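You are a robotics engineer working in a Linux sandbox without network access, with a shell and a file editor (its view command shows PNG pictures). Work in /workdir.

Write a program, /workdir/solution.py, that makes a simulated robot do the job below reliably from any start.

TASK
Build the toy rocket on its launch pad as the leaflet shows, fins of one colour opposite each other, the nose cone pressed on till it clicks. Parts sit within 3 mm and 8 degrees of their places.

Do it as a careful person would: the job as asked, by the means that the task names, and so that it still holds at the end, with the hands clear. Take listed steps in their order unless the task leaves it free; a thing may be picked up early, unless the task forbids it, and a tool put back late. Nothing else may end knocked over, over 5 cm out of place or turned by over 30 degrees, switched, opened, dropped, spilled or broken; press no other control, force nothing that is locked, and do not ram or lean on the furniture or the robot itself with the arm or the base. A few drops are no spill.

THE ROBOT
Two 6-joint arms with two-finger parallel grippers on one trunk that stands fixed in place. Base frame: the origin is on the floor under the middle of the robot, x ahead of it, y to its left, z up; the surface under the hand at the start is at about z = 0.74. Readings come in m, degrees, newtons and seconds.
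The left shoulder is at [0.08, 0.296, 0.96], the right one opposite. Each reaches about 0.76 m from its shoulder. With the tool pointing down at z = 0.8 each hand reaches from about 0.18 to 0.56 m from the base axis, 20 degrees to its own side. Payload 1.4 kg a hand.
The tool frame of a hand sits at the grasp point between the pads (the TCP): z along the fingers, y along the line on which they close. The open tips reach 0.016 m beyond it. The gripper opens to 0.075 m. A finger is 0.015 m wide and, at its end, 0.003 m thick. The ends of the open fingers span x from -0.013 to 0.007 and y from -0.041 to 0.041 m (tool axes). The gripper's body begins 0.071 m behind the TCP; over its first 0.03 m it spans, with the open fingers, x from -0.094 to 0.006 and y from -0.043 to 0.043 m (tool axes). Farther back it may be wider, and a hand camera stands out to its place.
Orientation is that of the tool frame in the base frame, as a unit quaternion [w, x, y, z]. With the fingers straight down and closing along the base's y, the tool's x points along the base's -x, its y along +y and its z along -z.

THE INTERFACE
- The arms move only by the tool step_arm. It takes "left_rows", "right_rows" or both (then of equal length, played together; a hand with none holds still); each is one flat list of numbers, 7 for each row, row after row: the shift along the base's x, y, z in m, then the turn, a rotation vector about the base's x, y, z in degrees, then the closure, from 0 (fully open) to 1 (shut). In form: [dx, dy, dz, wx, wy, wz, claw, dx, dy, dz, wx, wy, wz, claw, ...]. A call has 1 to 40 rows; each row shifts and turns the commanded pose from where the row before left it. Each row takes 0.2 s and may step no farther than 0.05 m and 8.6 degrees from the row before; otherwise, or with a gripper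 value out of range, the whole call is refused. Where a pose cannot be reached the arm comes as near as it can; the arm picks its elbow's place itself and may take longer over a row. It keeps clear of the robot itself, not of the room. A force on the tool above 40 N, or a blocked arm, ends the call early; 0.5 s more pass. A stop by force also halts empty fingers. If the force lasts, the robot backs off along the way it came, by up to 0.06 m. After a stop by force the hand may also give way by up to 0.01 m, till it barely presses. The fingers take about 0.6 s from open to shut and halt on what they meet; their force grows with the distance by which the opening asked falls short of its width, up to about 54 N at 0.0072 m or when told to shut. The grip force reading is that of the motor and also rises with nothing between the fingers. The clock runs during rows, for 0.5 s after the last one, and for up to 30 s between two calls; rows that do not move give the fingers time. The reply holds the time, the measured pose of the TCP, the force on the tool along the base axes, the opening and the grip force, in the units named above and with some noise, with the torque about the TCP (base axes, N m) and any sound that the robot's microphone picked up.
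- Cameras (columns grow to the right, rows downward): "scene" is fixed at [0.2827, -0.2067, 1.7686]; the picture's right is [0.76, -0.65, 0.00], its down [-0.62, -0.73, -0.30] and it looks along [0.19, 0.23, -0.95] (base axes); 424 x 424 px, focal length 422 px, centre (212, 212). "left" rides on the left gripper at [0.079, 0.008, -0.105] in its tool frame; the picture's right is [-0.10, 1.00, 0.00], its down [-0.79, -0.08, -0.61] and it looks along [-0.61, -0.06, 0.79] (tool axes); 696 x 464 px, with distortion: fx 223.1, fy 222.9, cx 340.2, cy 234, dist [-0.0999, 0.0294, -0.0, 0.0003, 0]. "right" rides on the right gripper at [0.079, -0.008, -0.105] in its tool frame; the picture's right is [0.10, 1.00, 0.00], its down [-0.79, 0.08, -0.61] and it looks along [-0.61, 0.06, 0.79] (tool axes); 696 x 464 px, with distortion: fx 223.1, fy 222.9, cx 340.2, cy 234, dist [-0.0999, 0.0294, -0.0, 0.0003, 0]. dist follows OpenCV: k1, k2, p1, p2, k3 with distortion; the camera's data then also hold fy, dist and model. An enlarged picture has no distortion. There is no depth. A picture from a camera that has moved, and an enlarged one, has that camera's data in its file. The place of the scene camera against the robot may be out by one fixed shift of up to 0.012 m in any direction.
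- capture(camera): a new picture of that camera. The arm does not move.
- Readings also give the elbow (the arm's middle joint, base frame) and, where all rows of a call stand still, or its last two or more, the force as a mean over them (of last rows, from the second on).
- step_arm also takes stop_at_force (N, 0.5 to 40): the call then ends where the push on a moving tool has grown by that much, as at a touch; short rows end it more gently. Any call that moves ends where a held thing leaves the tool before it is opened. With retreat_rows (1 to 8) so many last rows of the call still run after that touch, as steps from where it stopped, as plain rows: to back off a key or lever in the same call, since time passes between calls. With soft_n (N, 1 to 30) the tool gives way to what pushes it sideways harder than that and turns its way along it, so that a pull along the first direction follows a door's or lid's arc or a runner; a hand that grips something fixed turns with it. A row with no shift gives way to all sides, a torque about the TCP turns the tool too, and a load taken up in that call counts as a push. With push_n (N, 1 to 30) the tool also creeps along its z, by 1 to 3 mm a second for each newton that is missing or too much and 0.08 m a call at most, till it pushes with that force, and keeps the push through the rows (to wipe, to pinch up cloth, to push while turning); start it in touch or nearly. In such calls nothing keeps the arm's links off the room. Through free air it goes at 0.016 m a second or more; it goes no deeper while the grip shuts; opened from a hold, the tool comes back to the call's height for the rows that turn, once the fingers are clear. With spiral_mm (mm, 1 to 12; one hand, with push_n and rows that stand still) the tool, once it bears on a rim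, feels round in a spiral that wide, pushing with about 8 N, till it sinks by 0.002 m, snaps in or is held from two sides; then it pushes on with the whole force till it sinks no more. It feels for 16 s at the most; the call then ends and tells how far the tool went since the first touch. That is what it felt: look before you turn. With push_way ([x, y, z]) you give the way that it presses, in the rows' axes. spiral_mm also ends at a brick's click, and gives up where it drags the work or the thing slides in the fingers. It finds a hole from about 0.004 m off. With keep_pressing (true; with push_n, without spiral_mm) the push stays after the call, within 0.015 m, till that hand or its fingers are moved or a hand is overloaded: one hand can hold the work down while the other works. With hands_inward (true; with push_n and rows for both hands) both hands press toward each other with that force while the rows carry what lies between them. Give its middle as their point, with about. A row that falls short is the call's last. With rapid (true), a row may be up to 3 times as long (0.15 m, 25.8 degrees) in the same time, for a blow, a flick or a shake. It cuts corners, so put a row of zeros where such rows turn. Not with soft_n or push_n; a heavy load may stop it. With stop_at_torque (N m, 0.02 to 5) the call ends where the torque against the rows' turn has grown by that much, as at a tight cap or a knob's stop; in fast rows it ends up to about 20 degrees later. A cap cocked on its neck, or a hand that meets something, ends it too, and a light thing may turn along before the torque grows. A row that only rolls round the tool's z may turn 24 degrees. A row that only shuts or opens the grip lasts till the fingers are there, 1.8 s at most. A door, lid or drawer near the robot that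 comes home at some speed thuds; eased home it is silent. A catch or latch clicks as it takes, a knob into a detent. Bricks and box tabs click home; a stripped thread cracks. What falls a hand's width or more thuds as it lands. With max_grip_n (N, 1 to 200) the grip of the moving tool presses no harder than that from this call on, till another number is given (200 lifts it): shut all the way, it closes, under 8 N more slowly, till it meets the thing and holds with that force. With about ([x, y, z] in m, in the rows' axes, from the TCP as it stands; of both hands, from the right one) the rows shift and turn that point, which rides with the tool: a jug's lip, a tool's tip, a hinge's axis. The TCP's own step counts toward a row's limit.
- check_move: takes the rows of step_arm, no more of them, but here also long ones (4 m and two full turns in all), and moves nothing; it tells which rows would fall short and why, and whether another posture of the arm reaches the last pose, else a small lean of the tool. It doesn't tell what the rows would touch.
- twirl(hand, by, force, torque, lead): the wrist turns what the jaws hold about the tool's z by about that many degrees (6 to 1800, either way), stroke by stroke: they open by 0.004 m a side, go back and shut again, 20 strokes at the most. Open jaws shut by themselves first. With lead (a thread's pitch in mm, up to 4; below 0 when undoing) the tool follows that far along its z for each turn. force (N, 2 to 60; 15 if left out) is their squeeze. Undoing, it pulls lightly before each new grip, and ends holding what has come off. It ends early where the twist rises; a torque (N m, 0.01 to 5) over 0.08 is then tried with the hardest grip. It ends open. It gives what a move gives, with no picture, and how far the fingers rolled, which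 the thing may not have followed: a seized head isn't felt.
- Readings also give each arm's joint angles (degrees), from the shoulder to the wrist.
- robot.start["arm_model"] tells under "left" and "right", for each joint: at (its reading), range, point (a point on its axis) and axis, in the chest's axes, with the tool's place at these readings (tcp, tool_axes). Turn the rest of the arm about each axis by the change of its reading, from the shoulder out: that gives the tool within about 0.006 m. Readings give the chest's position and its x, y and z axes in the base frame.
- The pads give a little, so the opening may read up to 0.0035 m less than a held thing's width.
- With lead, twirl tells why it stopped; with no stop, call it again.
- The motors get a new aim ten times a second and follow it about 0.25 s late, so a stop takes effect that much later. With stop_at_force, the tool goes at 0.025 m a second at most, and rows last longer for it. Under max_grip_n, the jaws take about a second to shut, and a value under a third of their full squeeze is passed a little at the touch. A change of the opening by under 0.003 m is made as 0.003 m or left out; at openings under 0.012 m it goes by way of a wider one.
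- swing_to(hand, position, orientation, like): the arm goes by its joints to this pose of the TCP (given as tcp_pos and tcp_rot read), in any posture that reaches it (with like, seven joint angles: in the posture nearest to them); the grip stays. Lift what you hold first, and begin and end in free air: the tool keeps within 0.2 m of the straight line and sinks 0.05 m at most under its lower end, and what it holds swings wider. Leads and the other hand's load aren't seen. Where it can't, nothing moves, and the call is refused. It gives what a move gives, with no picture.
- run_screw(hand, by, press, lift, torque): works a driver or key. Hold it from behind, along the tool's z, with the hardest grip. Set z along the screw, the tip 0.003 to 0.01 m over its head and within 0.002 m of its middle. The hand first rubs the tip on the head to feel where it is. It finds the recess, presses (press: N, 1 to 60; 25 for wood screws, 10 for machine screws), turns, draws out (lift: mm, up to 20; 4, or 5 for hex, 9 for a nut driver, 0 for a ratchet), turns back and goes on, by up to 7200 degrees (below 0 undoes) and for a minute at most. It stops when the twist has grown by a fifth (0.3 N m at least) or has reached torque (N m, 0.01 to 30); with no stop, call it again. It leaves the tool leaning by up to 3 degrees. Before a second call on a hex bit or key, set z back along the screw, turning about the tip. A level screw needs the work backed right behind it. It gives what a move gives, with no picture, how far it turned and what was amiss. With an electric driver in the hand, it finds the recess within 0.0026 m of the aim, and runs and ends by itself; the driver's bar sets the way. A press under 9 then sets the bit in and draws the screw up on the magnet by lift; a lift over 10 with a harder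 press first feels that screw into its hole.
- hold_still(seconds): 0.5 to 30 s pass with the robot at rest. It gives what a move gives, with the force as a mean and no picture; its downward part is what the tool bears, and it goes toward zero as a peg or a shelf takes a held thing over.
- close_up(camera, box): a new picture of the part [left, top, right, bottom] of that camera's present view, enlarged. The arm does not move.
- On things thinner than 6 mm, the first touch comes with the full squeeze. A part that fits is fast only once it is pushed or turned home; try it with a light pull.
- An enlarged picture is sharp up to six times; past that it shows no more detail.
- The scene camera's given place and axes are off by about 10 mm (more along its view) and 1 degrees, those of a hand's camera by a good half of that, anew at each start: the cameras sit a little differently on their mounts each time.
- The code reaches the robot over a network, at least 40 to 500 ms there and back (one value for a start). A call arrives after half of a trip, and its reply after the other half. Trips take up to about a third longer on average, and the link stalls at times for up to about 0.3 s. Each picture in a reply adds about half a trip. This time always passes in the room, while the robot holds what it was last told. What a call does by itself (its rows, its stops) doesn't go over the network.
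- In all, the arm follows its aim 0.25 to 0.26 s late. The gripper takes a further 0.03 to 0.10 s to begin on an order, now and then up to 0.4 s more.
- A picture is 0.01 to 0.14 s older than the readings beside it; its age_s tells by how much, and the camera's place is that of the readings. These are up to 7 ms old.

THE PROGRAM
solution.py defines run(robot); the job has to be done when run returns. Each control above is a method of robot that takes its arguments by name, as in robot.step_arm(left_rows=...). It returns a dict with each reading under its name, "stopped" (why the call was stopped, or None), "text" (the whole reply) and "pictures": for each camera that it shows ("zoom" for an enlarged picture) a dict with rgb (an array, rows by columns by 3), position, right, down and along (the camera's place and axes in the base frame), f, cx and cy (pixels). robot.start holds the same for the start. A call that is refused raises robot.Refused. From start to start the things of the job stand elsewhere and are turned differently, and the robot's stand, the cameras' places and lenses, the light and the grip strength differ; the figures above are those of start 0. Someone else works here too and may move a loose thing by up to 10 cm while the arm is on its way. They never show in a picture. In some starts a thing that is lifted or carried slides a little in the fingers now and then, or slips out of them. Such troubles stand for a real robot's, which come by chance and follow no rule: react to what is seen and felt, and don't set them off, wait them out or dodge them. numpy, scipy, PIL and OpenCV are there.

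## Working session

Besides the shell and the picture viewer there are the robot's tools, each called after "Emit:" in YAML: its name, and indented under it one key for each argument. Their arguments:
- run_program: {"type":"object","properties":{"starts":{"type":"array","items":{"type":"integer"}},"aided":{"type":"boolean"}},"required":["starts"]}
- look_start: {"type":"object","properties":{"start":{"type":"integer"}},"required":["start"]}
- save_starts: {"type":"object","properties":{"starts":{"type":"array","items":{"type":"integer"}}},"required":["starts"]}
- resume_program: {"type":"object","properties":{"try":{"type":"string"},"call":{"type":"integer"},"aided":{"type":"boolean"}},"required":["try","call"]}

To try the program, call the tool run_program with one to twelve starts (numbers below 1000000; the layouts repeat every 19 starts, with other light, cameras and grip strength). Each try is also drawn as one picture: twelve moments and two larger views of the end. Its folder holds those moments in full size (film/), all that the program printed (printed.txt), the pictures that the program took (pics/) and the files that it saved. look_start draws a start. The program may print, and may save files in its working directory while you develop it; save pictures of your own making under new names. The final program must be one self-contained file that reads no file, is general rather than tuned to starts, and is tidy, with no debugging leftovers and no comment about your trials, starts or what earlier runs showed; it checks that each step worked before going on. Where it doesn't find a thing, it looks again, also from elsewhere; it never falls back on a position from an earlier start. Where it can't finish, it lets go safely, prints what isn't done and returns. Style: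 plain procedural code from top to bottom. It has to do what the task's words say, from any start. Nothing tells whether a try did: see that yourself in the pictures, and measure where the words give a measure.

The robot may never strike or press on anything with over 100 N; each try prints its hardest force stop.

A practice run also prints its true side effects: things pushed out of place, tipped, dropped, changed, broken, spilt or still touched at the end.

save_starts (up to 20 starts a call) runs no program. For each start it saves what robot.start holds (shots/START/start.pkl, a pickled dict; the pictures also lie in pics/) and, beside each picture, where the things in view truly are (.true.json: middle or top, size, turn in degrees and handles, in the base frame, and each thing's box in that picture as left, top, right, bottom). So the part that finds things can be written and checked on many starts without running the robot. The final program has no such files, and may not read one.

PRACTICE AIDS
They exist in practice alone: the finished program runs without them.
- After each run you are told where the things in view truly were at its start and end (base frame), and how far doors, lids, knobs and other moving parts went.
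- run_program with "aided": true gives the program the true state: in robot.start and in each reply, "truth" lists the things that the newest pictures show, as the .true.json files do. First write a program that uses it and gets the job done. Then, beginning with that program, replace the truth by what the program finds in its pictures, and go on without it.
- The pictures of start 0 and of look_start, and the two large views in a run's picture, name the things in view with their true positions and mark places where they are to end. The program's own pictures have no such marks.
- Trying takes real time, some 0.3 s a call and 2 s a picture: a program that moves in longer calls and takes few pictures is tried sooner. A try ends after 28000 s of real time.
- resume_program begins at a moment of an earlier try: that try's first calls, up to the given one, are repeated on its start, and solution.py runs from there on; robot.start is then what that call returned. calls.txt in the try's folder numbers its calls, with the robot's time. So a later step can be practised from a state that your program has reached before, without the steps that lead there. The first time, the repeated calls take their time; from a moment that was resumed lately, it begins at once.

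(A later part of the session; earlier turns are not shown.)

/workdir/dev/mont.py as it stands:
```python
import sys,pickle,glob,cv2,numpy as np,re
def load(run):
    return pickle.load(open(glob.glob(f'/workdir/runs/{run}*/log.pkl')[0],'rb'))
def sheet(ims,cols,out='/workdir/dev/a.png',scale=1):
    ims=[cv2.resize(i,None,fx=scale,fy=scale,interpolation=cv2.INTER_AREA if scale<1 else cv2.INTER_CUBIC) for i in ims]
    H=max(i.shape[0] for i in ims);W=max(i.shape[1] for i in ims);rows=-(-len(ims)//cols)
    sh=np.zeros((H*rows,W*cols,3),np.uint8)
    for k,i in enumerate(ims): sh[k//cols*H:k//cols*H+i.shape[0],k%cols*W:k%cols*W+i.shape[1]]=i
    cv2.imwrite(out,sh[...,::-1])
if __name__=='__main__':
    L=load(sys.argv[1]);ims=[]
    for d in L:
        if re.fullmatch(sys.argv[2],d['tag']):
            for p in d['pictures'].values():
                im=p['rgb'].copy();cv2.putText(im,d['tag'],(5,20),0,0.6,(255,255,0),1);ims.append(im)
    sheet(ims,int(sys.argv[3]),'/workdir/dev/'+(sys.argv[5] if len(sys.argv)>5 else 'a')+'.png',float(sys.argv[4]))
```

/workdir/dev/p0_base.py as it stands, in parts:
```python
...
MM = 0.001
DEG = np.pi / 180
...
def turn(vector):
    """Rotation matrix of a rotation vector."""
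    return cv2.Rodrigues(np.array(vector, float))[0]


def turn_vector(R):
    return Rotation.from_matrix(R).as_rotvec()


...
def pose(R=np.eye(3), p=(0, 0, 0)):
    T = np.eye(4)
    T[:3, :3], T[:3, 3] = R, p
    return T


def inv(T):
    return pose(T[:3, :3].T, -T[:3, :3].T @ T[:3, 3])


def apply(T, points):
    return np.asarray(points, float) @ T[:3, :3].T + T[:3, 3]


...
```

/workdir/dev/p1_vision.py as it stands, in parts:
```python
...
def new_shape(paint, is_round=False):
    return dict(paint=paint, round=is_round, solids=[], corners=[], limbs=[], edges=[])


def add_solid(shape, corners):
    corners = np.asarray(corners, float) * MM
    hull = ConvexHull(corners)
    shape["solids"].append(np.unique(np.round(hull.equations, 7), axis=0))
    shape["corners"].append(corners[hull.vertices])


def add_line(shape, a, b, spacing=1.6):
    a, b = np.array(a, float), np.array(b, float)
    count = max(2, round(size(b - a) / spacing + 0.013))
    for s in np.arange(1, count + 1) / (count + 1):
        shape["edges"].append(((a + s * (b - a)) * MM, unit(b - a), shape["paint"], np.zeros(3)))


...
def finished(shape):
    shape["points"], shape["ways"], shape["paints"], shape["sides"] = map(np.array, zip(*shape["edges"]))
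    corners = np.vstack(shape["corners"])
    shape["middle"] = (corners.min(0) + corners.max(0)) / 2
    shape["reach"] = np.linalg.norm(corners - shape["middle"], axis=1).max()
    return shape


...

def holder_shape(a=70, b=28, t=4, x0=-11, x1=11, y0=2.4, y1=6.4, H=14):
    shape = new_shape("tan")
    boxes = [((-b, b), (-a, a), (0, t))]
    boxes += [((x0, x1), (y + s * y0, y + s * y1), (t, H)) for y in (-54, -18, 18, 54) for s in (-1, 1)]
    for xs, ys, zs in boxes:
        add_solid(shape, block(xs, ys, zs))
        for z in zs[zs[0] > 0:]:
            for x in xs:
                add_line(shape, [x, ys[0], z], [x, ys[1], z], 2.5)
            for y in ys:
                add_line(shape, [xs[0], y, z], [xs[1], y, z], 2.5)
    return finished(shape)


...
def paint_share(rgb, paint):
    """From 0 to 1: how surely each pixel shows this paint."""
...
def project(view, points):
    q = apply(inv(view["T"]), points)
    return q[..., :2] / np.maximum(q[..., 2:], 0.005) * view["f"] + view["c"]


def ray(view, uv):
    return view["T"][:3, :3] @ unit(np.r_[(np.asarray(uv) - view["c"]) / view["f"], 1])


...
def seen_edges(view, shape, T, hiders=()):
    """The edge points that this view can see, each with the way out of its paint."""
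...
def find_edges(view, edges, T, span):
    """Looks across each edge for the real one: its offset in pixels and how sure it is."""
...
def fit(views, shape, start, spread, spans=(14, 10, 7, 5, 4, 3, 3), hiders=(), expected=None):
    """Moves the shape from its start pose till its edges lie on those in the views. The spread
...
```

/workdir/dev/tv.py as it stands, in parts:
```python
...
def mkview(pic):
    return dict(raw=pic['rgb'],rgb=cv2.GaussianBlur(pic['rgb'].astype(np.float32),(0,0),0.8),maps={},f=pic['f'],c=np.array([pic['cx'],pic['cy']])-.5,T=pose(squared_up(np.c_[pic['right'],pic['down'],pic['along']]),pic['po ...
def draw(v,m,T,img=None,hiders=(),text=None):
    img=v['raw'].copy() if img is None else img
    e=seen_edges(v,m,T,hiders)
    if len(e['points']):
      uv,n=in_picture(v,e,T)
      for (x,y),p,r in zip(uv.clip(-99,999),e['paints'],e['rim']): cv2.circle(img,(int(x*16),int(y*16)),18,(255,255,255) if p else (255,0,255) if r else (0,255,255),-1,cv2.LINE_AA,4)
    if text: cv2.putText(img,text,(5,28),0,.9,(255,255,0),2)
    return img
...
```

```bash
cd /workdir && cat dev/e5.py dev/cal2.py; ls runs/007_start0 runs/007_start0/film; python3 dev/mont.py 007_start0 'openright|halfright|openleft|halfleft|wideright|wideleft' 3 0.8 a; head -c 2500 dev/truths.txt; cat shots/0/pics/000_scene.true.json | head -c 3000
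```

```text
def run(robot):
    init(robot);rng=np.random.default_rng(int(abs(robot.start['left_tcp_pos'][0])*1e4))
    A={h:arm_from(robot.start,h) for h in('left','right')};th={}
    def learn(r):
        for t in r.get('truth') or []: th.setdefault(t['name'],t)
    learn(robot.start);sg={'left':1,'right':-1}
    def jgo(h,G):
        q0=ik(A[h],S[h]['cmd'],qread(h))[0];q1=ik(A[h],G,q0)[0];n=int(np.abs(q1-q0).max()/np.radians(3.5))+2
        Ts=[fk(A[h],q0+(q1-q0)*k/n) for k in range(1,n+1)]+[G]*3
        for i in range(0,len(Ts),40):play(h,Ts[i:i+40])
    park={h:pose(tool(0,15),[0.27,sg[h]*0.42,1.02]) for h in sg}
    for h in sg:jgo(h,park[h])
    for h in sg:
        jgo(h,pose(tool(-sg[h]*25,18),[0.27,sg[h]*0.17,1.03]));cap(h,'survey'+h);learn(S['last']);zoom(h,[348,232],1,'wide'+h)
        zoom(h,[342,225],3.5,'open'+h);go(h,S[h]['cmd'],claw=0.6,rest=4);zoom(h,[342,225],3.5,'half'+h);go(h,S[h]['cmd'],claw=0,rest=2)
        r=S['last']
        for name in('fin hub','launch pad','rocket body tube','nose cone','fin holder'):
            if name not in th:continue
            P=np.array(th[name]['centre'])
            if (name=='fin holder')!=(h=='right') and name not in('fin hub','launch pad'):continue
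            for i in range(NV if name=='fin hub' else 2):
                for t in range(300):
                    az=np.degrees(np.arctan2(P[1]-sg[h]*.3,P[0]-.06));dist=rng.uniform(.19,.3)
                    G=view(h,P,az+rng.uniform(-55,55),rng.uniform(0,45),dist,rng.uniform(12,28))
                    q,e=ik(A[h],G,A[h]['at'],np.radians(6))
                    if e<1e-4 and G[2,3]>0.875 and G[0,3]<0.53 and G[0,3]>0.16 and (G@[.079,0,-.105,1])[2]>.9:break
                else: continue
                hop(h,G,0.93)
                pic=dict(robot.start['pictures'][h]);T=meas(h)@inv0[h] if 0 else None
                T0=meas(h,robot.start);T=meas(h)@np.linalg.inv(T0)
                for k in('right','down','along'):pic[k]=T[:3,:3]@pic[k]
                pic['position']=T[:3,:3]@pic['position']+T[:3,3]
                size={'launch pad':.2,'fin holder':.18,'rocket body tube':.16}.get(name,.13)
                zoom(h,proj(pic,P)[0],min(6,464*dist/size/223),name);LOG[-1]['state']={k:v for k,v in S['last'].items() if k!='pictures'}
        hop(h,S[h]['cmd'],0.95);jgo(h,park[h])
    LOG[0]['things']=th;LOG[0]['arm_model']=robot.start['arm_model']
    save()
from tv import *
import kin
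from scipy.optimize import least_squares
R=pickle.load(open('fits.pkl','rb'));names=['fin hub','launch pad','rocket body tube','nose cone'];sets=[]
for run in('007_start0','007_start9','007_start17','007_start6'):
  st=pickle.load(open('../shots/%s/start.pkl'%run[9:],'rb'));th=load(run)[0]['things']
  for h in('left','right'):
    a=kin.arm_from(st,h);D=[]
    for r in R:
        if r['run']!=run or r['h']!=h or r['name'] not in names or r['s']<.6:continue
        s=r['state'];q=np.radians([s[h+'_joint angles'][j] for j in kin.JOINTS]);Tr=pose(kin.quat(s[h+'_tcp_rot']),s[h+'_tcp_pos'])
        q=kin.ik(a,Tr,q)[0];cam=mkview(r['pic'])['T'];X=inv(Tr)@cam
        T,J,P=kin.fk(a,q,True)
        M=[(1.2,(P[1]+P[2])/2,2),(1.0,(P[2]+P[3])/2,3),(0.5,P[3],3),(0.4,P[4],4),(0.35,P[5],5),(0.6,apply(T,[-.04,0,-.085]),6)]
        tau=np.array([sum(J[3:,j]@np.cross(p-P[j],[0,0,-9.8*m]) for m,p,k in M if j<k) for j in range(6)])
        D.append((q,X,inv(cam)@r['T'],r['T0'],tau,names.index(r['name']),th[r['name']]))
    sets.append((run,h,a,D))
def res1(x,g,a,D):
    o=[];X=D[0][1]@pose(turn(x[9:12]),x[6:9])
    for q,_,O,T0,tau,k,t in D:
        dq=x[:6].copy();dq[1:]+=g[4:9]*tau[1:];m=SH[names[k]]['middle']
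        W=kin.fk(a,q+dq)@X@pose(O[:3,:3],O[:3,3]*(1+g[k]))
        p=(apply(W,m)-t['centre'])*1e3
        w=gap(W,T0)[3:] if k==0 else np.cross(W[:3,2],UP)*(t['tilt']==0)
        o.append(np.r_[p,w/DEG*3])
    return np.r_[np.ravel(o),x[:6]/.04*.7,x[6:9]/.005*.7,x[9:12]/.008*.7]
xs=[np.zeros(12) for s in sets];g=np.zeros(9)
for it in range(3):
    H=np.eye(9)*400;b=-400*g.copy();sv=[]
    for x,(run,h,a,D) in zip(xs,sets):
        r=res1(x,g,a,D);B=np.stack([(res1(x+d,g,a,D)-r)/1e-6 for d in np.eye(12)*1e-6],1);A=np.stack([(res1(x,g+d,a,D)-r)/1e-6 for d in np.eye(9)*1e-6],1)
        K=np.linalg.pinv(B);A2=A-B@K@A;H+=A2.T@A2;b-=A2.T@r;sv.append((K,A,r))
    dg=np.linalg.solve(H,b);g+=dg
    for x,(K,A,r) in zip(xs,sv):x-=K@(r+A@dg)
print('scale %',g[:4]*100,'flex deg/Nm',g[4:]/DEG,'+-',np.sqrt(np.diag(np.linalg.inv(H)))[:4]*100,np.sqrt(np.diag(np.linalg.inv(H)))[4:]/DEG)
for x,(run,h,a,D) in zip(xs,sets):
    r=res1(x,g,a,D)[:6*len(D)].reshape(-1,6)/[1,1,1,3,3,3]
    print(run[4:],h,'rms',np.sqrt((r**2).mean(0)),'off',x[:6]/DEG,'cam',x[6:9]*1e3,x[9:]/DEG)
pickle.dump({(s[0],s[1]):(s[3][0][1],x) for s,x in zip(sets,xs)},open('cams.pkl','wb'))
print(sets[0][3][0][1].round(4),sets[1][3][0][1].round(4),sets[2][3][0][1].round(4),sets[0][3][0][4])
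runs/007_start0:
calls.txt
film
film.png
log.pkl
pics
printed.txt
solution.py

runs/007_start0/film:
00_0s.png
01_17s.png
02_34s.png
03_46s.png
04_64s.png
05_80s.png
06_97s.png
07_119s.png
08_140s.png
09_156s.png
10_183s.png
11_215s.png
0 L [0.3155, 0.2388, 1.003] R [0.2852, -0.4226, 0.9698] chest [0.0, -0.0, 0.9599] [ 0.2827 -0.2067  1.7686] 421.8
     launch pad [0.506, 0.139, 0.791] [0.112, 0.112, 0.085] -101.0 0 [0.749, 0.834]
     fin hub [0.334, 0.049, 0.782] [0.048, 0.048, 0.066] 176.0 0 [0.749, 0.815]
     yellow rocket fin [0.432, -0.074, 0.775] [0.044, 0.008, 0.045] 178.0 0 [0.753, 0.798]
     blue rocket fin [0.431, -0.11, 0.775] [0.044, 0.008, 0.045] 178.0 0 [0.753, 0.798]
     yellow rocket fin [0.43, -0.146, 0.775] [0.044, 0.008, 0.045] 178.0 0 [0.753, 0.798]
     blue rocket fin [0.428, -0.182, 0.775] [0.044, 0.008, 0.045] 178.0 0 [0.753, 0.798]
     rocket body tube [0.505, 0.363, 0.796] [0.043, 0.043, 0.095] -22.0 0 [0.749, 0.844]
     nose cone [0.331, 0.306, 0.769] [0.043, 0.043, 0.066] -128.0 103 [0.74, 0.797]
     green project board [0.426, 0.062, 0.744] [0.66, 0.3, 0.009] -92.0 0 [0.74, 0.749]
     fin holder [0.429, -0.128, 0.756] [0.14, 0.056, 0.014] -92.0 0 [0.749, 0.763]
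1 L [0.3029, 0.1403, 0.972] R [0.2673, -0.4531, 0.97] chest [-0.0, -0.0001, 0.9601] [ 0.2676 -0.1463  1.7669] 393.8
     launch pad [0.567, 0.044, 0.791] [0.112, 0.112, 0.085] 43.0 0 [0.749, 0.834]
     fin hub [0.353, 0.014, 0.782] [0.048, 0.048, 0.066] -172.0 0 [0.749, 0.815]
     yellow rocket fin [0.445, -0.087, 0.775] [0.044, 0.008, 0.045] -178.0 0 [0.753, 0.798]
     blue rocket fin [0.447, -0.123, 0.775] [0.044, 0.008, 0.045] -178.0 0 [0.753, 0.798]
     yellow rocket fin [0.448, -0.159, 0.775] [0.044, 0.008, 0.045] -178.0 0 [0.753, 0.798]
     blue rocket fin [0.449, -0.195, 0.775] [0.044, 0.008, 0.045] -178.0 0 [0.753, 0.798]
     rocket body tube [0.435, 0.268, 0.796] [0.043, 0.043, 0.095] 91.0 0 [0.749, 0.844]
     nose cone [0.463, 0.199, 0.769] [0.043, 0.043, 0.066] -78.0 103 [0.74, 0.797]
     green project board [0.428, 0.048, 0.744] [0.66, 0.3, 0.009] -88.0 0 [0.74, 0.749]
     fin holder [0.446, -0.141, 0.756] [0.14, 0.056, 0.014] -88.0 0 [0.749, 0.763]
2 L [0.2685, 0.0544, 1.0014] R [0.3214, -0.2276, 1.0001] chest [0.0, 0.0, 0.96] [ 0.1672 -0.5858  1.509 ] 483.4
     launch pad [0.535, -0.082, 0.79] [0.112, 0.112, 0.085] 103.0 8 [0.738, 0.842]
     fin hub [0.355, 0.069, 0.782] [0.048, 0.048, 0.066] -153.0 0 [0.749, 0.815]
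     yellow rocket fin [0.382, -0.179, 0.775] [0.044, 0.008, 0.045] 179.0 0 [0.753, 0.798]
     blue rocket fin [0.382, -0.215, 0.775] [0.044, 0.008, 0.045] 179.0 0 [0.753, 0.798]
     yellow rocket fin [0.381, -0.251, 0.775] [0.044, 0.008, 0.045] 179.0 0 [0.{"time_s": 0.0, "things": [{"name": "launch pad", "centre": [0.506, 0.139, 0.791], "size": [0.112, 0.112, 0.085], "yaw": -101.0, "tilt": 0, "foot_top_z": [0.749, 0.834], "box": [166, 159, 209, 199]}, {"name": "fin hub", "centre": [0.334, 0.049, 0.782], "size": [0.048, 0.048, 0.066], "yaw": 176.0, "tilt": 0, "foot_top_z": [0.749, 0.815], "box": [147, 231, 167, 254]}, {"name": "yellow rocket fin", "centre": [0.432, -0.074, 0.775], "size": [0.044, 0.008, 0.045], "yaw": 178.0, "tilt": 0, "foot_top_z": [0.753, 0.798], "box": [211, 246, 227, 262]}, {"name": "blue rocket fin", "centre": [0.431, -0.11, 0.775], "size": [0.044, 0.008, 0.045], "yaw": 178.0, "tilt": 0, "foot_top_z": [0.753, 0.798], "box": [220, 258, 236, 274]}, {"name": "yellow rocket fin", "centre": [0.43, -0.146, 0.775], "size": [0.044, 0.008, 0.045], "yaw": 178.0, "tilt": 0, "foot_top_z": [0.753, 0.798], "box": [230, 270, 246, 285]}, {"name": "blue rocket fin", "centre": [0.428, -0.182, 0.775], "size": [0.044, 0.008, 0.045], "yaw": 178.0, "tilt": 0, "foot_top_z": [0.753, 0.798], "box": [239, 282, 255, 297]}, {"name": "rocket body tube", "centre": [0.505, 0.363, 0.796], "size": [0.043, 0.043, 0.095], "yaw": -22.0, "tilt": 0, "foot_top_z": [0.749, 0.844], "box": [123, 96, 144, 129]}, {"name": "nose cone", "centre": [0.331, 0.306, 0.769], "size": [0.043, 0.043, 0.066], "yaw": -128.0, "tilt": 103, "foot_top_z": [0.74, 0.797], "box": [87, 160, 104, 183]}, {"name": "green project board", "centre": [0.426, 0.062, 0.744], "size": [0.66, 0.3, 0.009], "yaw": -92.0, "tilt":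 0, "foot_top_z": [0.74, 0.749], "box": [65, 100, 311, 363]}, {"name": "fin holder", "centre": [0.429, -0.128, 0.756], "size": [0.14, 0.056, 0.014], "yaw": -92.0, "tilt": 0, "foot_top_z": [0.749, 0.763], "box": [206, 246, 258, 304]}]}
```

View /workdir/dev/a.png

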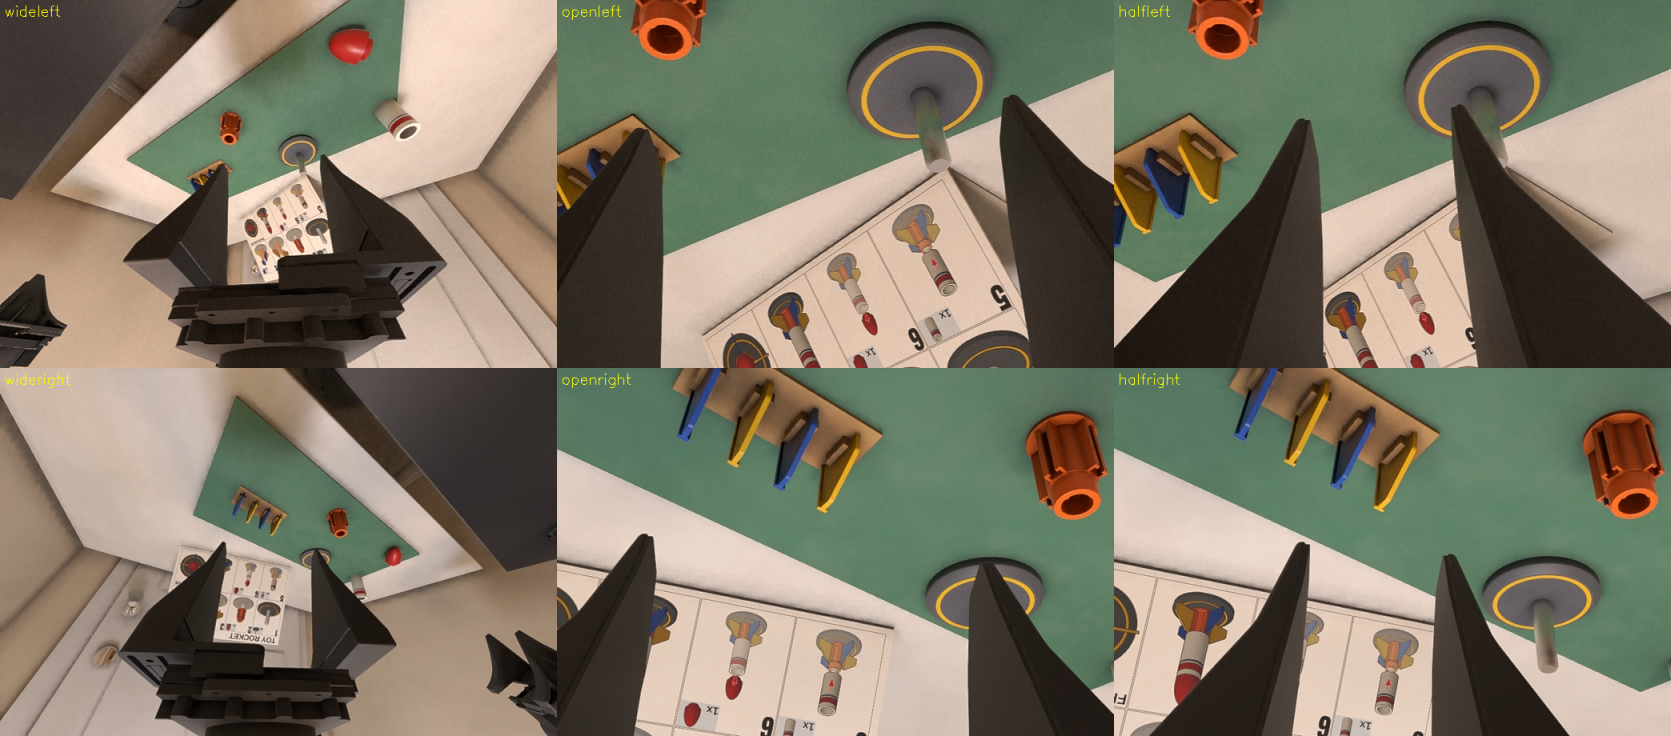

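View /workdir/start0/pics/000_scene.png

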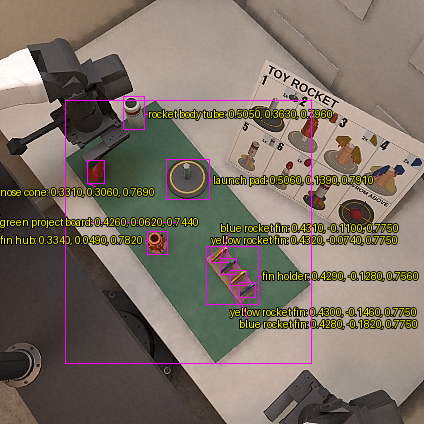

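```bash
cd /workdir/dev && cat > f1.py <<'E'
from tv import *
ims=[]
for run in('007_start0','007_start9','007_start17','007_start6'):
    L=load(run)
    for d in L:
        if d['tag'] in('openleft','openright'):
            p=d['pictures']['zoom'];im=p['rgb']
            v=mkview(p);m=paint_share(v['rgb'],'dark')
            print(run,d['tag'],p['f'],p['cx'],p['cy'],im.shape,p['right'],p['position'],p.get('age_s'))
            ims.append(np.hstack([im[60:300],np.repeat((m[60:300,:,None]*255).astype(np.uint8),3,2)]))
print(repr(p['right']),[repr(x) for x in p['right']],[repr(x) for x in p['position']]);print(L[5]['text'])
sheet(ims,1,scale=0.9)
E
python3 f1.py; python3 mont.py 004_start0 'hand.*' 3 0.8 b
```

```text
007_start0 openleft 749.1 343.6 263.2 (460, 696, 3) [0.51 0.86 0.02] [0.18 0.22 1.1 ] 0.026
007_start0 openright 749.1 343.6 263.2 (460, 696, 3) [-0.51  0.86 -0.02] [ 0.17 -0.23  1.1 ] 0.029
007_start9 openleft 749.1 343.6 263.2 (460, 696, 3) [0.51 0.86 0.02] [0.17 0.22 1.1 ] 0.095
007_start9 openright 749.1 343.6 263.2 (460, 696, 3) [-0.51  0.86 -0.02] [ 0.18 -0.23  1.11] 0.099
007_start17 openleft 749.1 343.6 263.2 (460, 696, 3) [0.51 0.86 0.02] [0.18 0.22 1.11] 0.03
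007_start17 openright 749.1 343.6 263.2 (460, 696, 3) [-0.51  0.86 -0.03] [ 0.18 -0.22  1.1 ] 0.038
007_start6 openleft 749.1 343.6 263.2 (460, 696, 3) [0.51 0.86 0.02] [0.18 0.22 1.1 ] 0.046
007_start6 openright 749.1 343.6 263.2 (460, 696, 3) [-0.51  0.86 -0.03] [ 0.17 -0.23  1.1 ] 0.025
array([-0.51,  0.86, -0.03]) ['np.float64(-0.5082)', 'np.float64(0.8609)', 'np.float64(-0.0264)'] ['np.float64(0.1727)', 'np.float64(-0.2253)', 'np.float64(1.1034)']
0.91 times; it has an f, cx and cy of its own
```

View /workdir/dev/a.png

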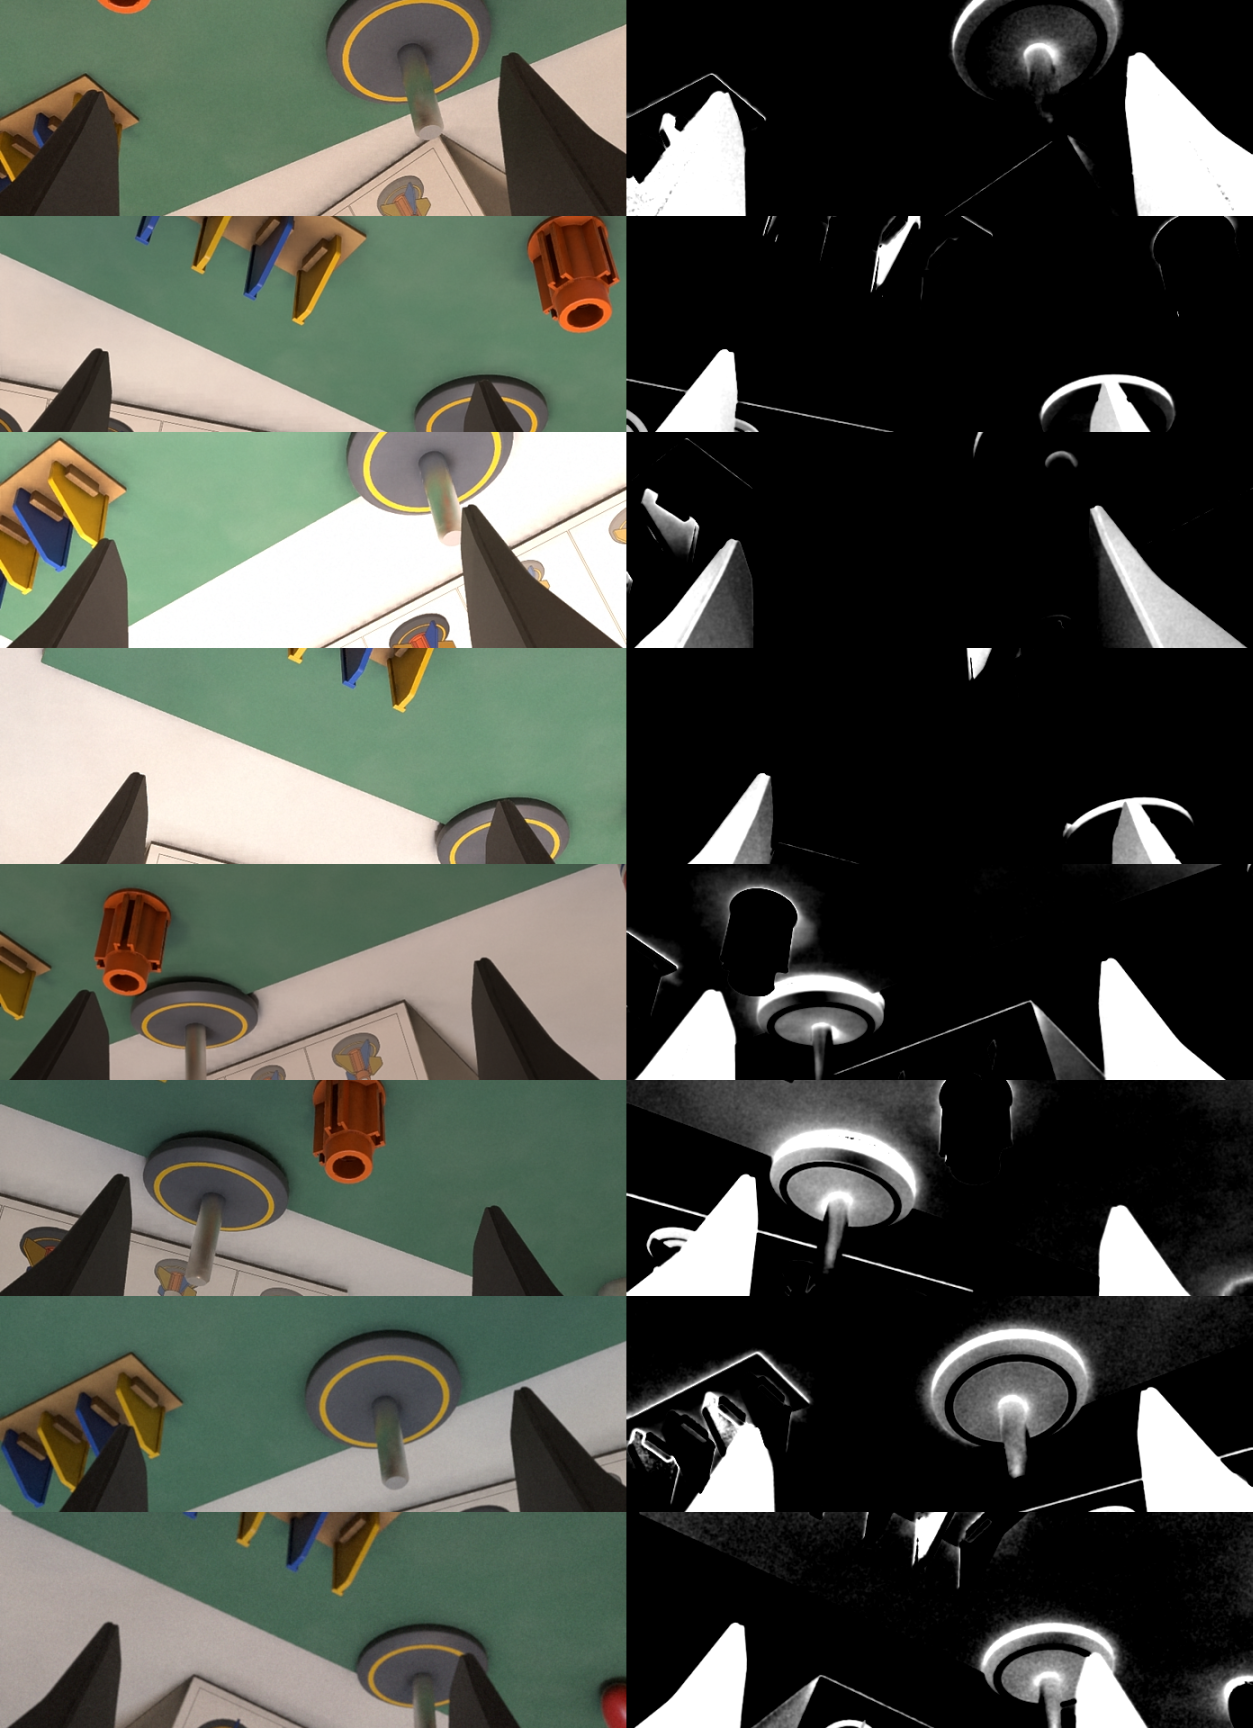

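View /workdir/dev/b.png

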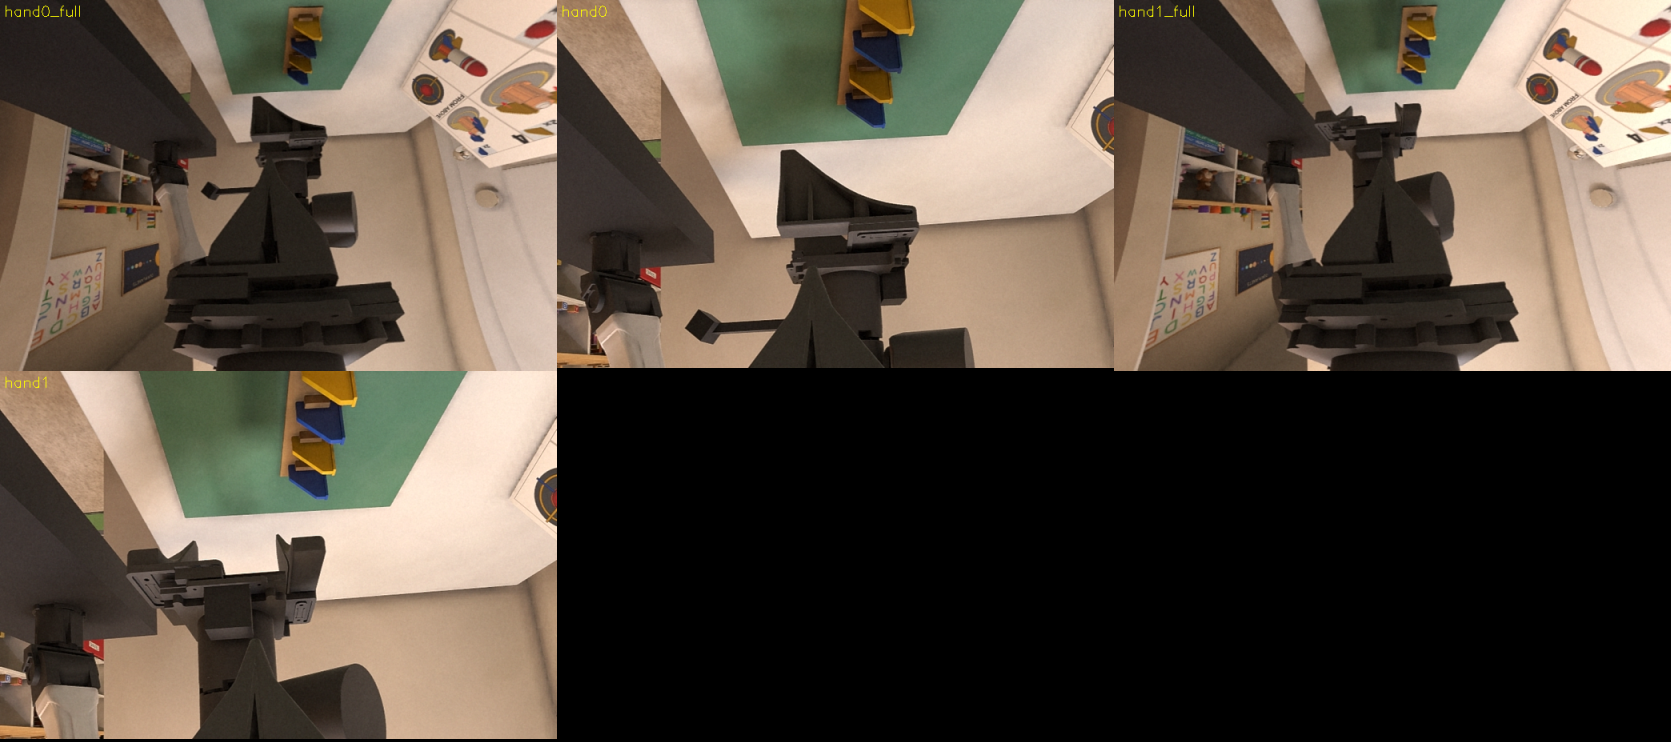

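```bash
cd /workdir/dev && cat > f2.py <<'E'
from tv import *
C=pickle.load(open('cams.pkl','rb'))
from scipy.ndimage import map_coordinates
for run in('007_start0','007_start9','007_start17','007_start6'):
    L=load(run)
    for i,d in enumerate(L):
        if d['tag'] in('openleft','openright'):
            h=d['tag'][4:];X0,x=C[(run,h)];X=X0@pose(turn(x[9:12]),x[6:9])
            v=mkview(d['pictures']['zoom']);v['T']=X
            V=v['rgb'].max(2);vf=np.percentile(V,10);m=(V<vf*1.9).astype(np.uint8)
            m=cv2.morphologyEx(m,cv2.MORPH_OPEN,np.ones((5,5)))
            n,lab=cv2.connectedComponents(m);tips=[]
            for u in(40,660):
                vv,uu=np.nonzero(lab==lab[455,u]);k=vv<vv.min()+5;tips.append([uu[k].mean(),vv.min()])
            P=[]
            for t in tips:
                r=ray(v,t);s=(0.016-X[2,3])/r[2];P.append((X[:3,3]+s*r)*1e3)
            print(run,h,round(vf),np.array(tips).ravel(),P[0],P[1],'cam',X[:3,3]*1e3)
E
python3 f2.py; python3 - <<'E'
import sys;sys.path.insert(0,'/workdir/dev')
from tv import *
L=load('007_start9');ims=[]
for d in L:
    if d['tag'] in('halfright','openright'):
        im=(255*(d['pictures']['zoom']['rgb']/255)**.6).astype(np.uint8);ims+= [im[170:370,60:260] if d['tag'][0]=='o' else im[170:370,170:370],im[200:400,460:660] if d['tag'][0]=='o' else im[170:370,340:540]]
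sheet(ims,4,scale=2.2)
E
```

```text
007_start0 left 48 [104.19 160.   569.29 118.  ] [  6.18 -38.52  16.  ] [ 6.15 39.59 16.  ] cam [ 65.99   7.05 -95.69]
007_start0 right 54 [109.26 208.   540.82 235.  ] [  2.45 -39.53  16.  ] [ 4.25 41.27 16.  ] cam [  81.97   -4.59 -100.03]
007_start9 left 72 [117.28 178.   522.88 141.  ] [  5.46 -38.35  16.  ] [ 5.85 39.08 16.  ] cam [  76.6    12.08 -108.06]
007_start9 right 62 [151.47 199.   573.86 225.  ] [  6.92 -39.97  16.  ] [ 8.61 39.72 16.  ] cam [  84.44  -12.74 -101.81]
007_start17 left 39 [ 94.86 200.   537.13 165.  ] [  4.71 -42.05  16.  ] [ 3.93 39.94 16.  ] cam [  77.77   10.72 -101.42]
007_start17 right 36 [132.9 165.  547.4 200. ] [  4.44 -40.22  16.  ] [ 4.06 39.54 16.  ] cam [  79.38   -8.28 -106.88]
007_start6 left 37 [ 94.98 167.   582.1  162.  ] [ 11.82 -43.97  16.  ] [ 4.16 39.55 16.  ] cam [ 72.71   4.25 -96.64]
007_start6 right 38 [121.5  183.   473.66 183.  ] [  6.67 -36.51  16.  ] [13.85 32.29 16.  ] cam [  88.48   -0.29 -109.83]
```

View /workdir/dev/a.png

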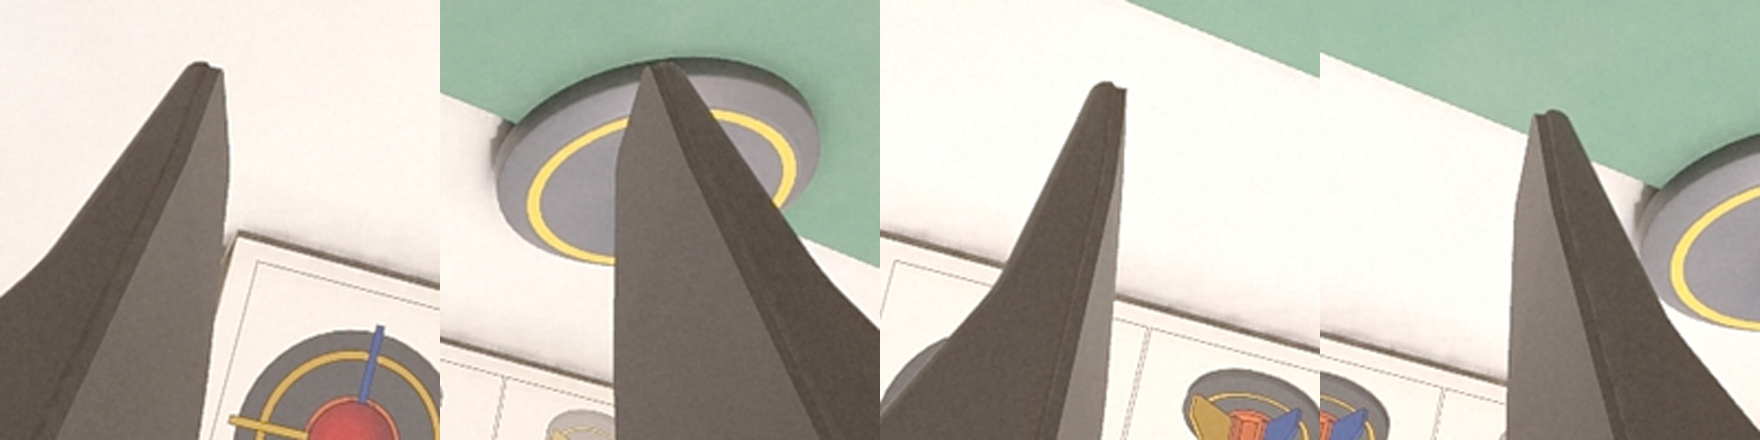

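```bash
cd /workdir/dev && python3 - <<'E'
s=open('p1_vision.py').read()
s=s.replace('''def holder_shape(''','''def fingers_shape(opening, x0=5.3, a0=-6, a1=-12, a2=-22, a3=-45, t0=3.3, t1=5, t2=9, t3=24, z1=2, z2=-12, z3=-34):
    shape = new_shape("dark")
    levels = [(16, a0, t0), (z1, a1, t1), (z2, a2, t2), (z3, a3, t3), (-52, -90, 34)]
    for s in (-1, 1):
        rings = [[(x0, s * w, z), (x0, s * (w + t), z), (x, s * (w + t), z), (x, s * w, z)]
                 for z, x, t in levels for w in [opening / MM / 2]]
        for level, (near, far) in enumerate(zip(rings, rings[1:])):
            add_solid(shape, near + far)
            for corner in (1, 3) if level < 3 else ():
                add_line(shape, near[corner], far[corner], 0.8 + 0.5 * level)
        add_line(shape, rings[0][0], rings[0][1], 0.25)
        add_line(shape, rings[0][0], rings[0][3], 0.8)
    return finished(shape)


def holder_shape(''')
open('p1_vision.py','w').write(s)
E
cat > f3.py <<'E'
from tv import *
import inspect
C=pickle.load(open('cams.pkl','rb'));D=[]
for run in('007_start0','007_start9','007_start17','007_start6'):
    L=load(run)
    for i,d in enumerate(L):
        if d['tag'] in('openleft','openright','halfleft','halfright'):
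            h=d['tag'][4:];X0,x=C[(run,h)];X=X0@pose(turn(x[9:12]),x[6:9])
            v=mkview(d['pictures']['zoom']);v['T']=X
            v['rgb']*=40/np.percentile(v['rgb'].max(2),10)
            w=[e[h+'_gripper_width'] for e in L[:i] if h+'_gripper_width' in e][-1]
            D.append((run,h,v,w,X0))
kw={k:p.default for k,p in inspect.signature(fingers_shape).parameters.items() if k!='opening'};K=list(kw)
for it in range(8):
    H=np.eye(len(K))*.05;b=np.zeros(len(K));out=[]
    for run,h,v,w,X0 in D:
        m=fingers_shape(w,**kw);T,s=fit([v],m,np.eye(4),(.0012,.3),spans=(14,10,7,5,5) if it<4 else (10,7,4,3,3));out.append((T,s))
        e=seen_edges(v,m,T);span=14 if it<3 else 4;off,sure,n=find_edges(v,e,T,span);uv=project(v,apply(T,e['points']))
        A=[]
        for k in K:
            m2=fingers_shape(w,**{**kw,k:kw[k]+1e-3});A.append(np.sum((project(v,apply(T,m2['points'][e['index']]))-uv)*n,1)/1e-3)
        A=np.array(A).T;wt=sure/(1+(off/(span*.4))**2)*e['rim']
        B=np.array([np.sum((project(v,apply(T,e['points'])+d*1e-6)-uv)*n,1)/1e-3 for d in np.eye(3)]).T
        wt=wt/20
        G=np.linalg.inv(B.T@(B*wt[:,None])+np.eye(3)/1.5**2);AB=A.T@(B*wt[:,None])
        H+=A.T@(A*wt[:,None])-AB@G@AB.T;b+=A.T@(wt*off)-AB@G@(B.T@(wt*off)-apply(T,[0,0,.016])*1e3/1.5**2+np.array([0,0,16])/1.5**2)
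    d=np.linalg.solve(H,b)
    for k,x in zip(K,d):kw[k]+=x
    print({k:round(float(x),1) for k,x in kw.items()},np.array([s for T,s in out]))
ims=[]
for (run,h,v,w,X0),(T,s) in zip(D,out):
    print(run,h,w,(apply(T,[0,0,.016])-[0,0,.016])*1e3,turn_vector(T[:3,:3])/DEG)
    ims.append(draw(v,fingers_shape(w,**kw),T)[90:])
sheet(ims[4:10],2)
E
python3 f3.py
```

```text
{'x0': 5.8, 'a0': -5.0, 'a1': -15.8, 'a2': -29.8, 'a3': -43.0, 't0': 2.8, 't1': 5.1, 't2': 8.1, 't3': 22.8, 'z1': 2.8, 'z2': -13.7, 'z3': -33.4} [0.38 0.48 0.28 0.53 0.46 0.5  0.38 0.53 0.23 0.25 0.44 0.44 0.37 0.46 0.35 0.04]
{'x0': 5.8, 'a0': -4.9, 'a1': -17.8, 'a2': -28.0, 'a3': -41.4, 't0': 2.7, 't1': 5.1, 't2': 8.0, 't3': 18.8, 'z1': 2.3, 'z2': -13.8, 'z3': -32.4} [0.66 0.71 0.6  0.66 0.72 0.7  0.63 0.72 0.35 0.24 0.72 0.59 0.68 0.68 0.71 0.03]
{'x0': 5.6, 'a0': -5.3, 'a1': -19.6, 'a2': -26.9, 'a3': -41.1, 't0': 2.7, 't1': 5.3, 't2': 7.9, 't3': 17.3, 'z1': 0.6, 'z2': -12.4, 'z3': -34.3} [0.75 0.76 0.66 0.71 0.8  0.76 0.69 0.75 0.41 0.26 0.78 0.63 0.74 0.73 0.8  0.02]
{'x0': 5.5, 'a0': -5.6, 'a1': -19.3, 'a2': -26.5, 'a3': -41.0, 't0': 2.8, 't1': 5.5, 't2': 7.7, 't3': 17.5, 'z1': 0.6, 'z2': -11.7, 'z3': -35.0} [0.73 0.85 0.69 0.78 0.82 0.84 0.73 0.83 0.43 0.3  0.82 0.72 0.74 0.81 0.85 0.03]
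{'x0': 5.3, 'a0': -5.8, 'a1': -19.4, 'a2': -26.6, 'a3': -41.1, 't0': 2.8, 't1': 5.5, 't2': 7.7, 't3': 17.5, 'z1': 0.6, 'z2': -11.5, 'z3': -35.1} [0.72 0.84 0.7  0.8  0.81 0.85 0.73 0.83 0.43 0.3  0.81 0.73 0.74 0.81 0.46 0.03]
{'x0': 5.3, 'a0': -5.8, 'a1': -19.4, 'a2': -26.7, 'a3': -41.2, 't0': 2.8, 't1': 5.5, 't2': 7.6, 't3': 17.5, 'z1': 0.7, 'z2': -11.5, 'z3': -35.2} [0.73 0.85 0.7  0.8  0.81 0.85 0.73 0.84 0.43 0.3  0.81 0.73 0.74 0.81 0.46 0.03]
{'x0': 5.3, 'a0': -5.8, 'a1': -19.4, 'a2': -26.8, 'a3': -41.3, 't0': 2.8, 't1': 5.5, 't2': 7.6, 't3': 17.6, 'z1': 0.7, 'z2': -11.4, 'z3': -35.3} [0.73 0.84 0.69 0.79 0.81 0.84 0.73 0.83 0.43 0.29 0.82 0.72 0.75 0.8  0.46 0.03]
{'x0': 5.3, 'a0': -5.9, 'a1': -19.4, 'a2': -26.9, 'a3': -41.5, 't0': 2.8, 't1': 5.5, 't2': 7.6, 't3': 17.6, 'z1': 0.8, 'z2': -11.5, 'z3': -35.3} [0.73 0.84 0.69 0.79 0.8  0.84 0.72 0.83 0.42 0.29 0.81 0.72 0.74 0.8  0.46 0.03]
007_start0 left 0.0749 [0.6  0.32 0.54] [-0.07  0.09  0.12]
007_start0 left 0.0298 [0.29 0.29 0.85] [-0.06 -0.02  0.15]
007_start0 right 0.0749 [-0.42  0.76 -3.18] [0.21 0.05 0.03]
007_start0 right 0.0304 [-0.44  0.8  -3.2 ] [0.3  0.07 0.06]
007_start9 left 0.075 [-0.59  0.16  1.65] [-0.14 -0.08 -0.22]
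007_start9 left 0.0304 [-0.45  0.15  1.29] [-0.26 -0.1  -0.11]
007_start9 right 0.075 [ 1.22 -0.92  1.24] [-0.16 -0.01 -0.19]
007_start9 right 0.0295 [ 1.48 -1.07  0.77] [-0.39  0.03 -0.35]
007_start17 left 0.0751 [-0.35  0.21 -0.79] [-0.18  0.14  0.24]
007_start17 left 0.0304 [ 0.71 -1.17  0.31] [-0.07  0.06 -0.02]
007_start17 right 0.0751 [ 0.2  -0.37 -1.78] [-0.17  0.1   0.16]
007_start17 right 0.0295 [ 0.25 -0.37 -1.9 ] [-0.27  0.09 -0.04]
007_start6 left 0.0749 [-1.57  0.41  0.56] [-0.06  0.02 -0.18]
007_start6 left 0.0302 [-1.73  0.34  0.71] [-0.13  0.09 -0.05]
007_start6 right 0.0749 [0.76 2.57 0.75] [0.06 0.15 0.06]
007_start6 right 0.0302 [-0.38 -0.03 -0.29] [ 0.   -0.   -0.01]
```

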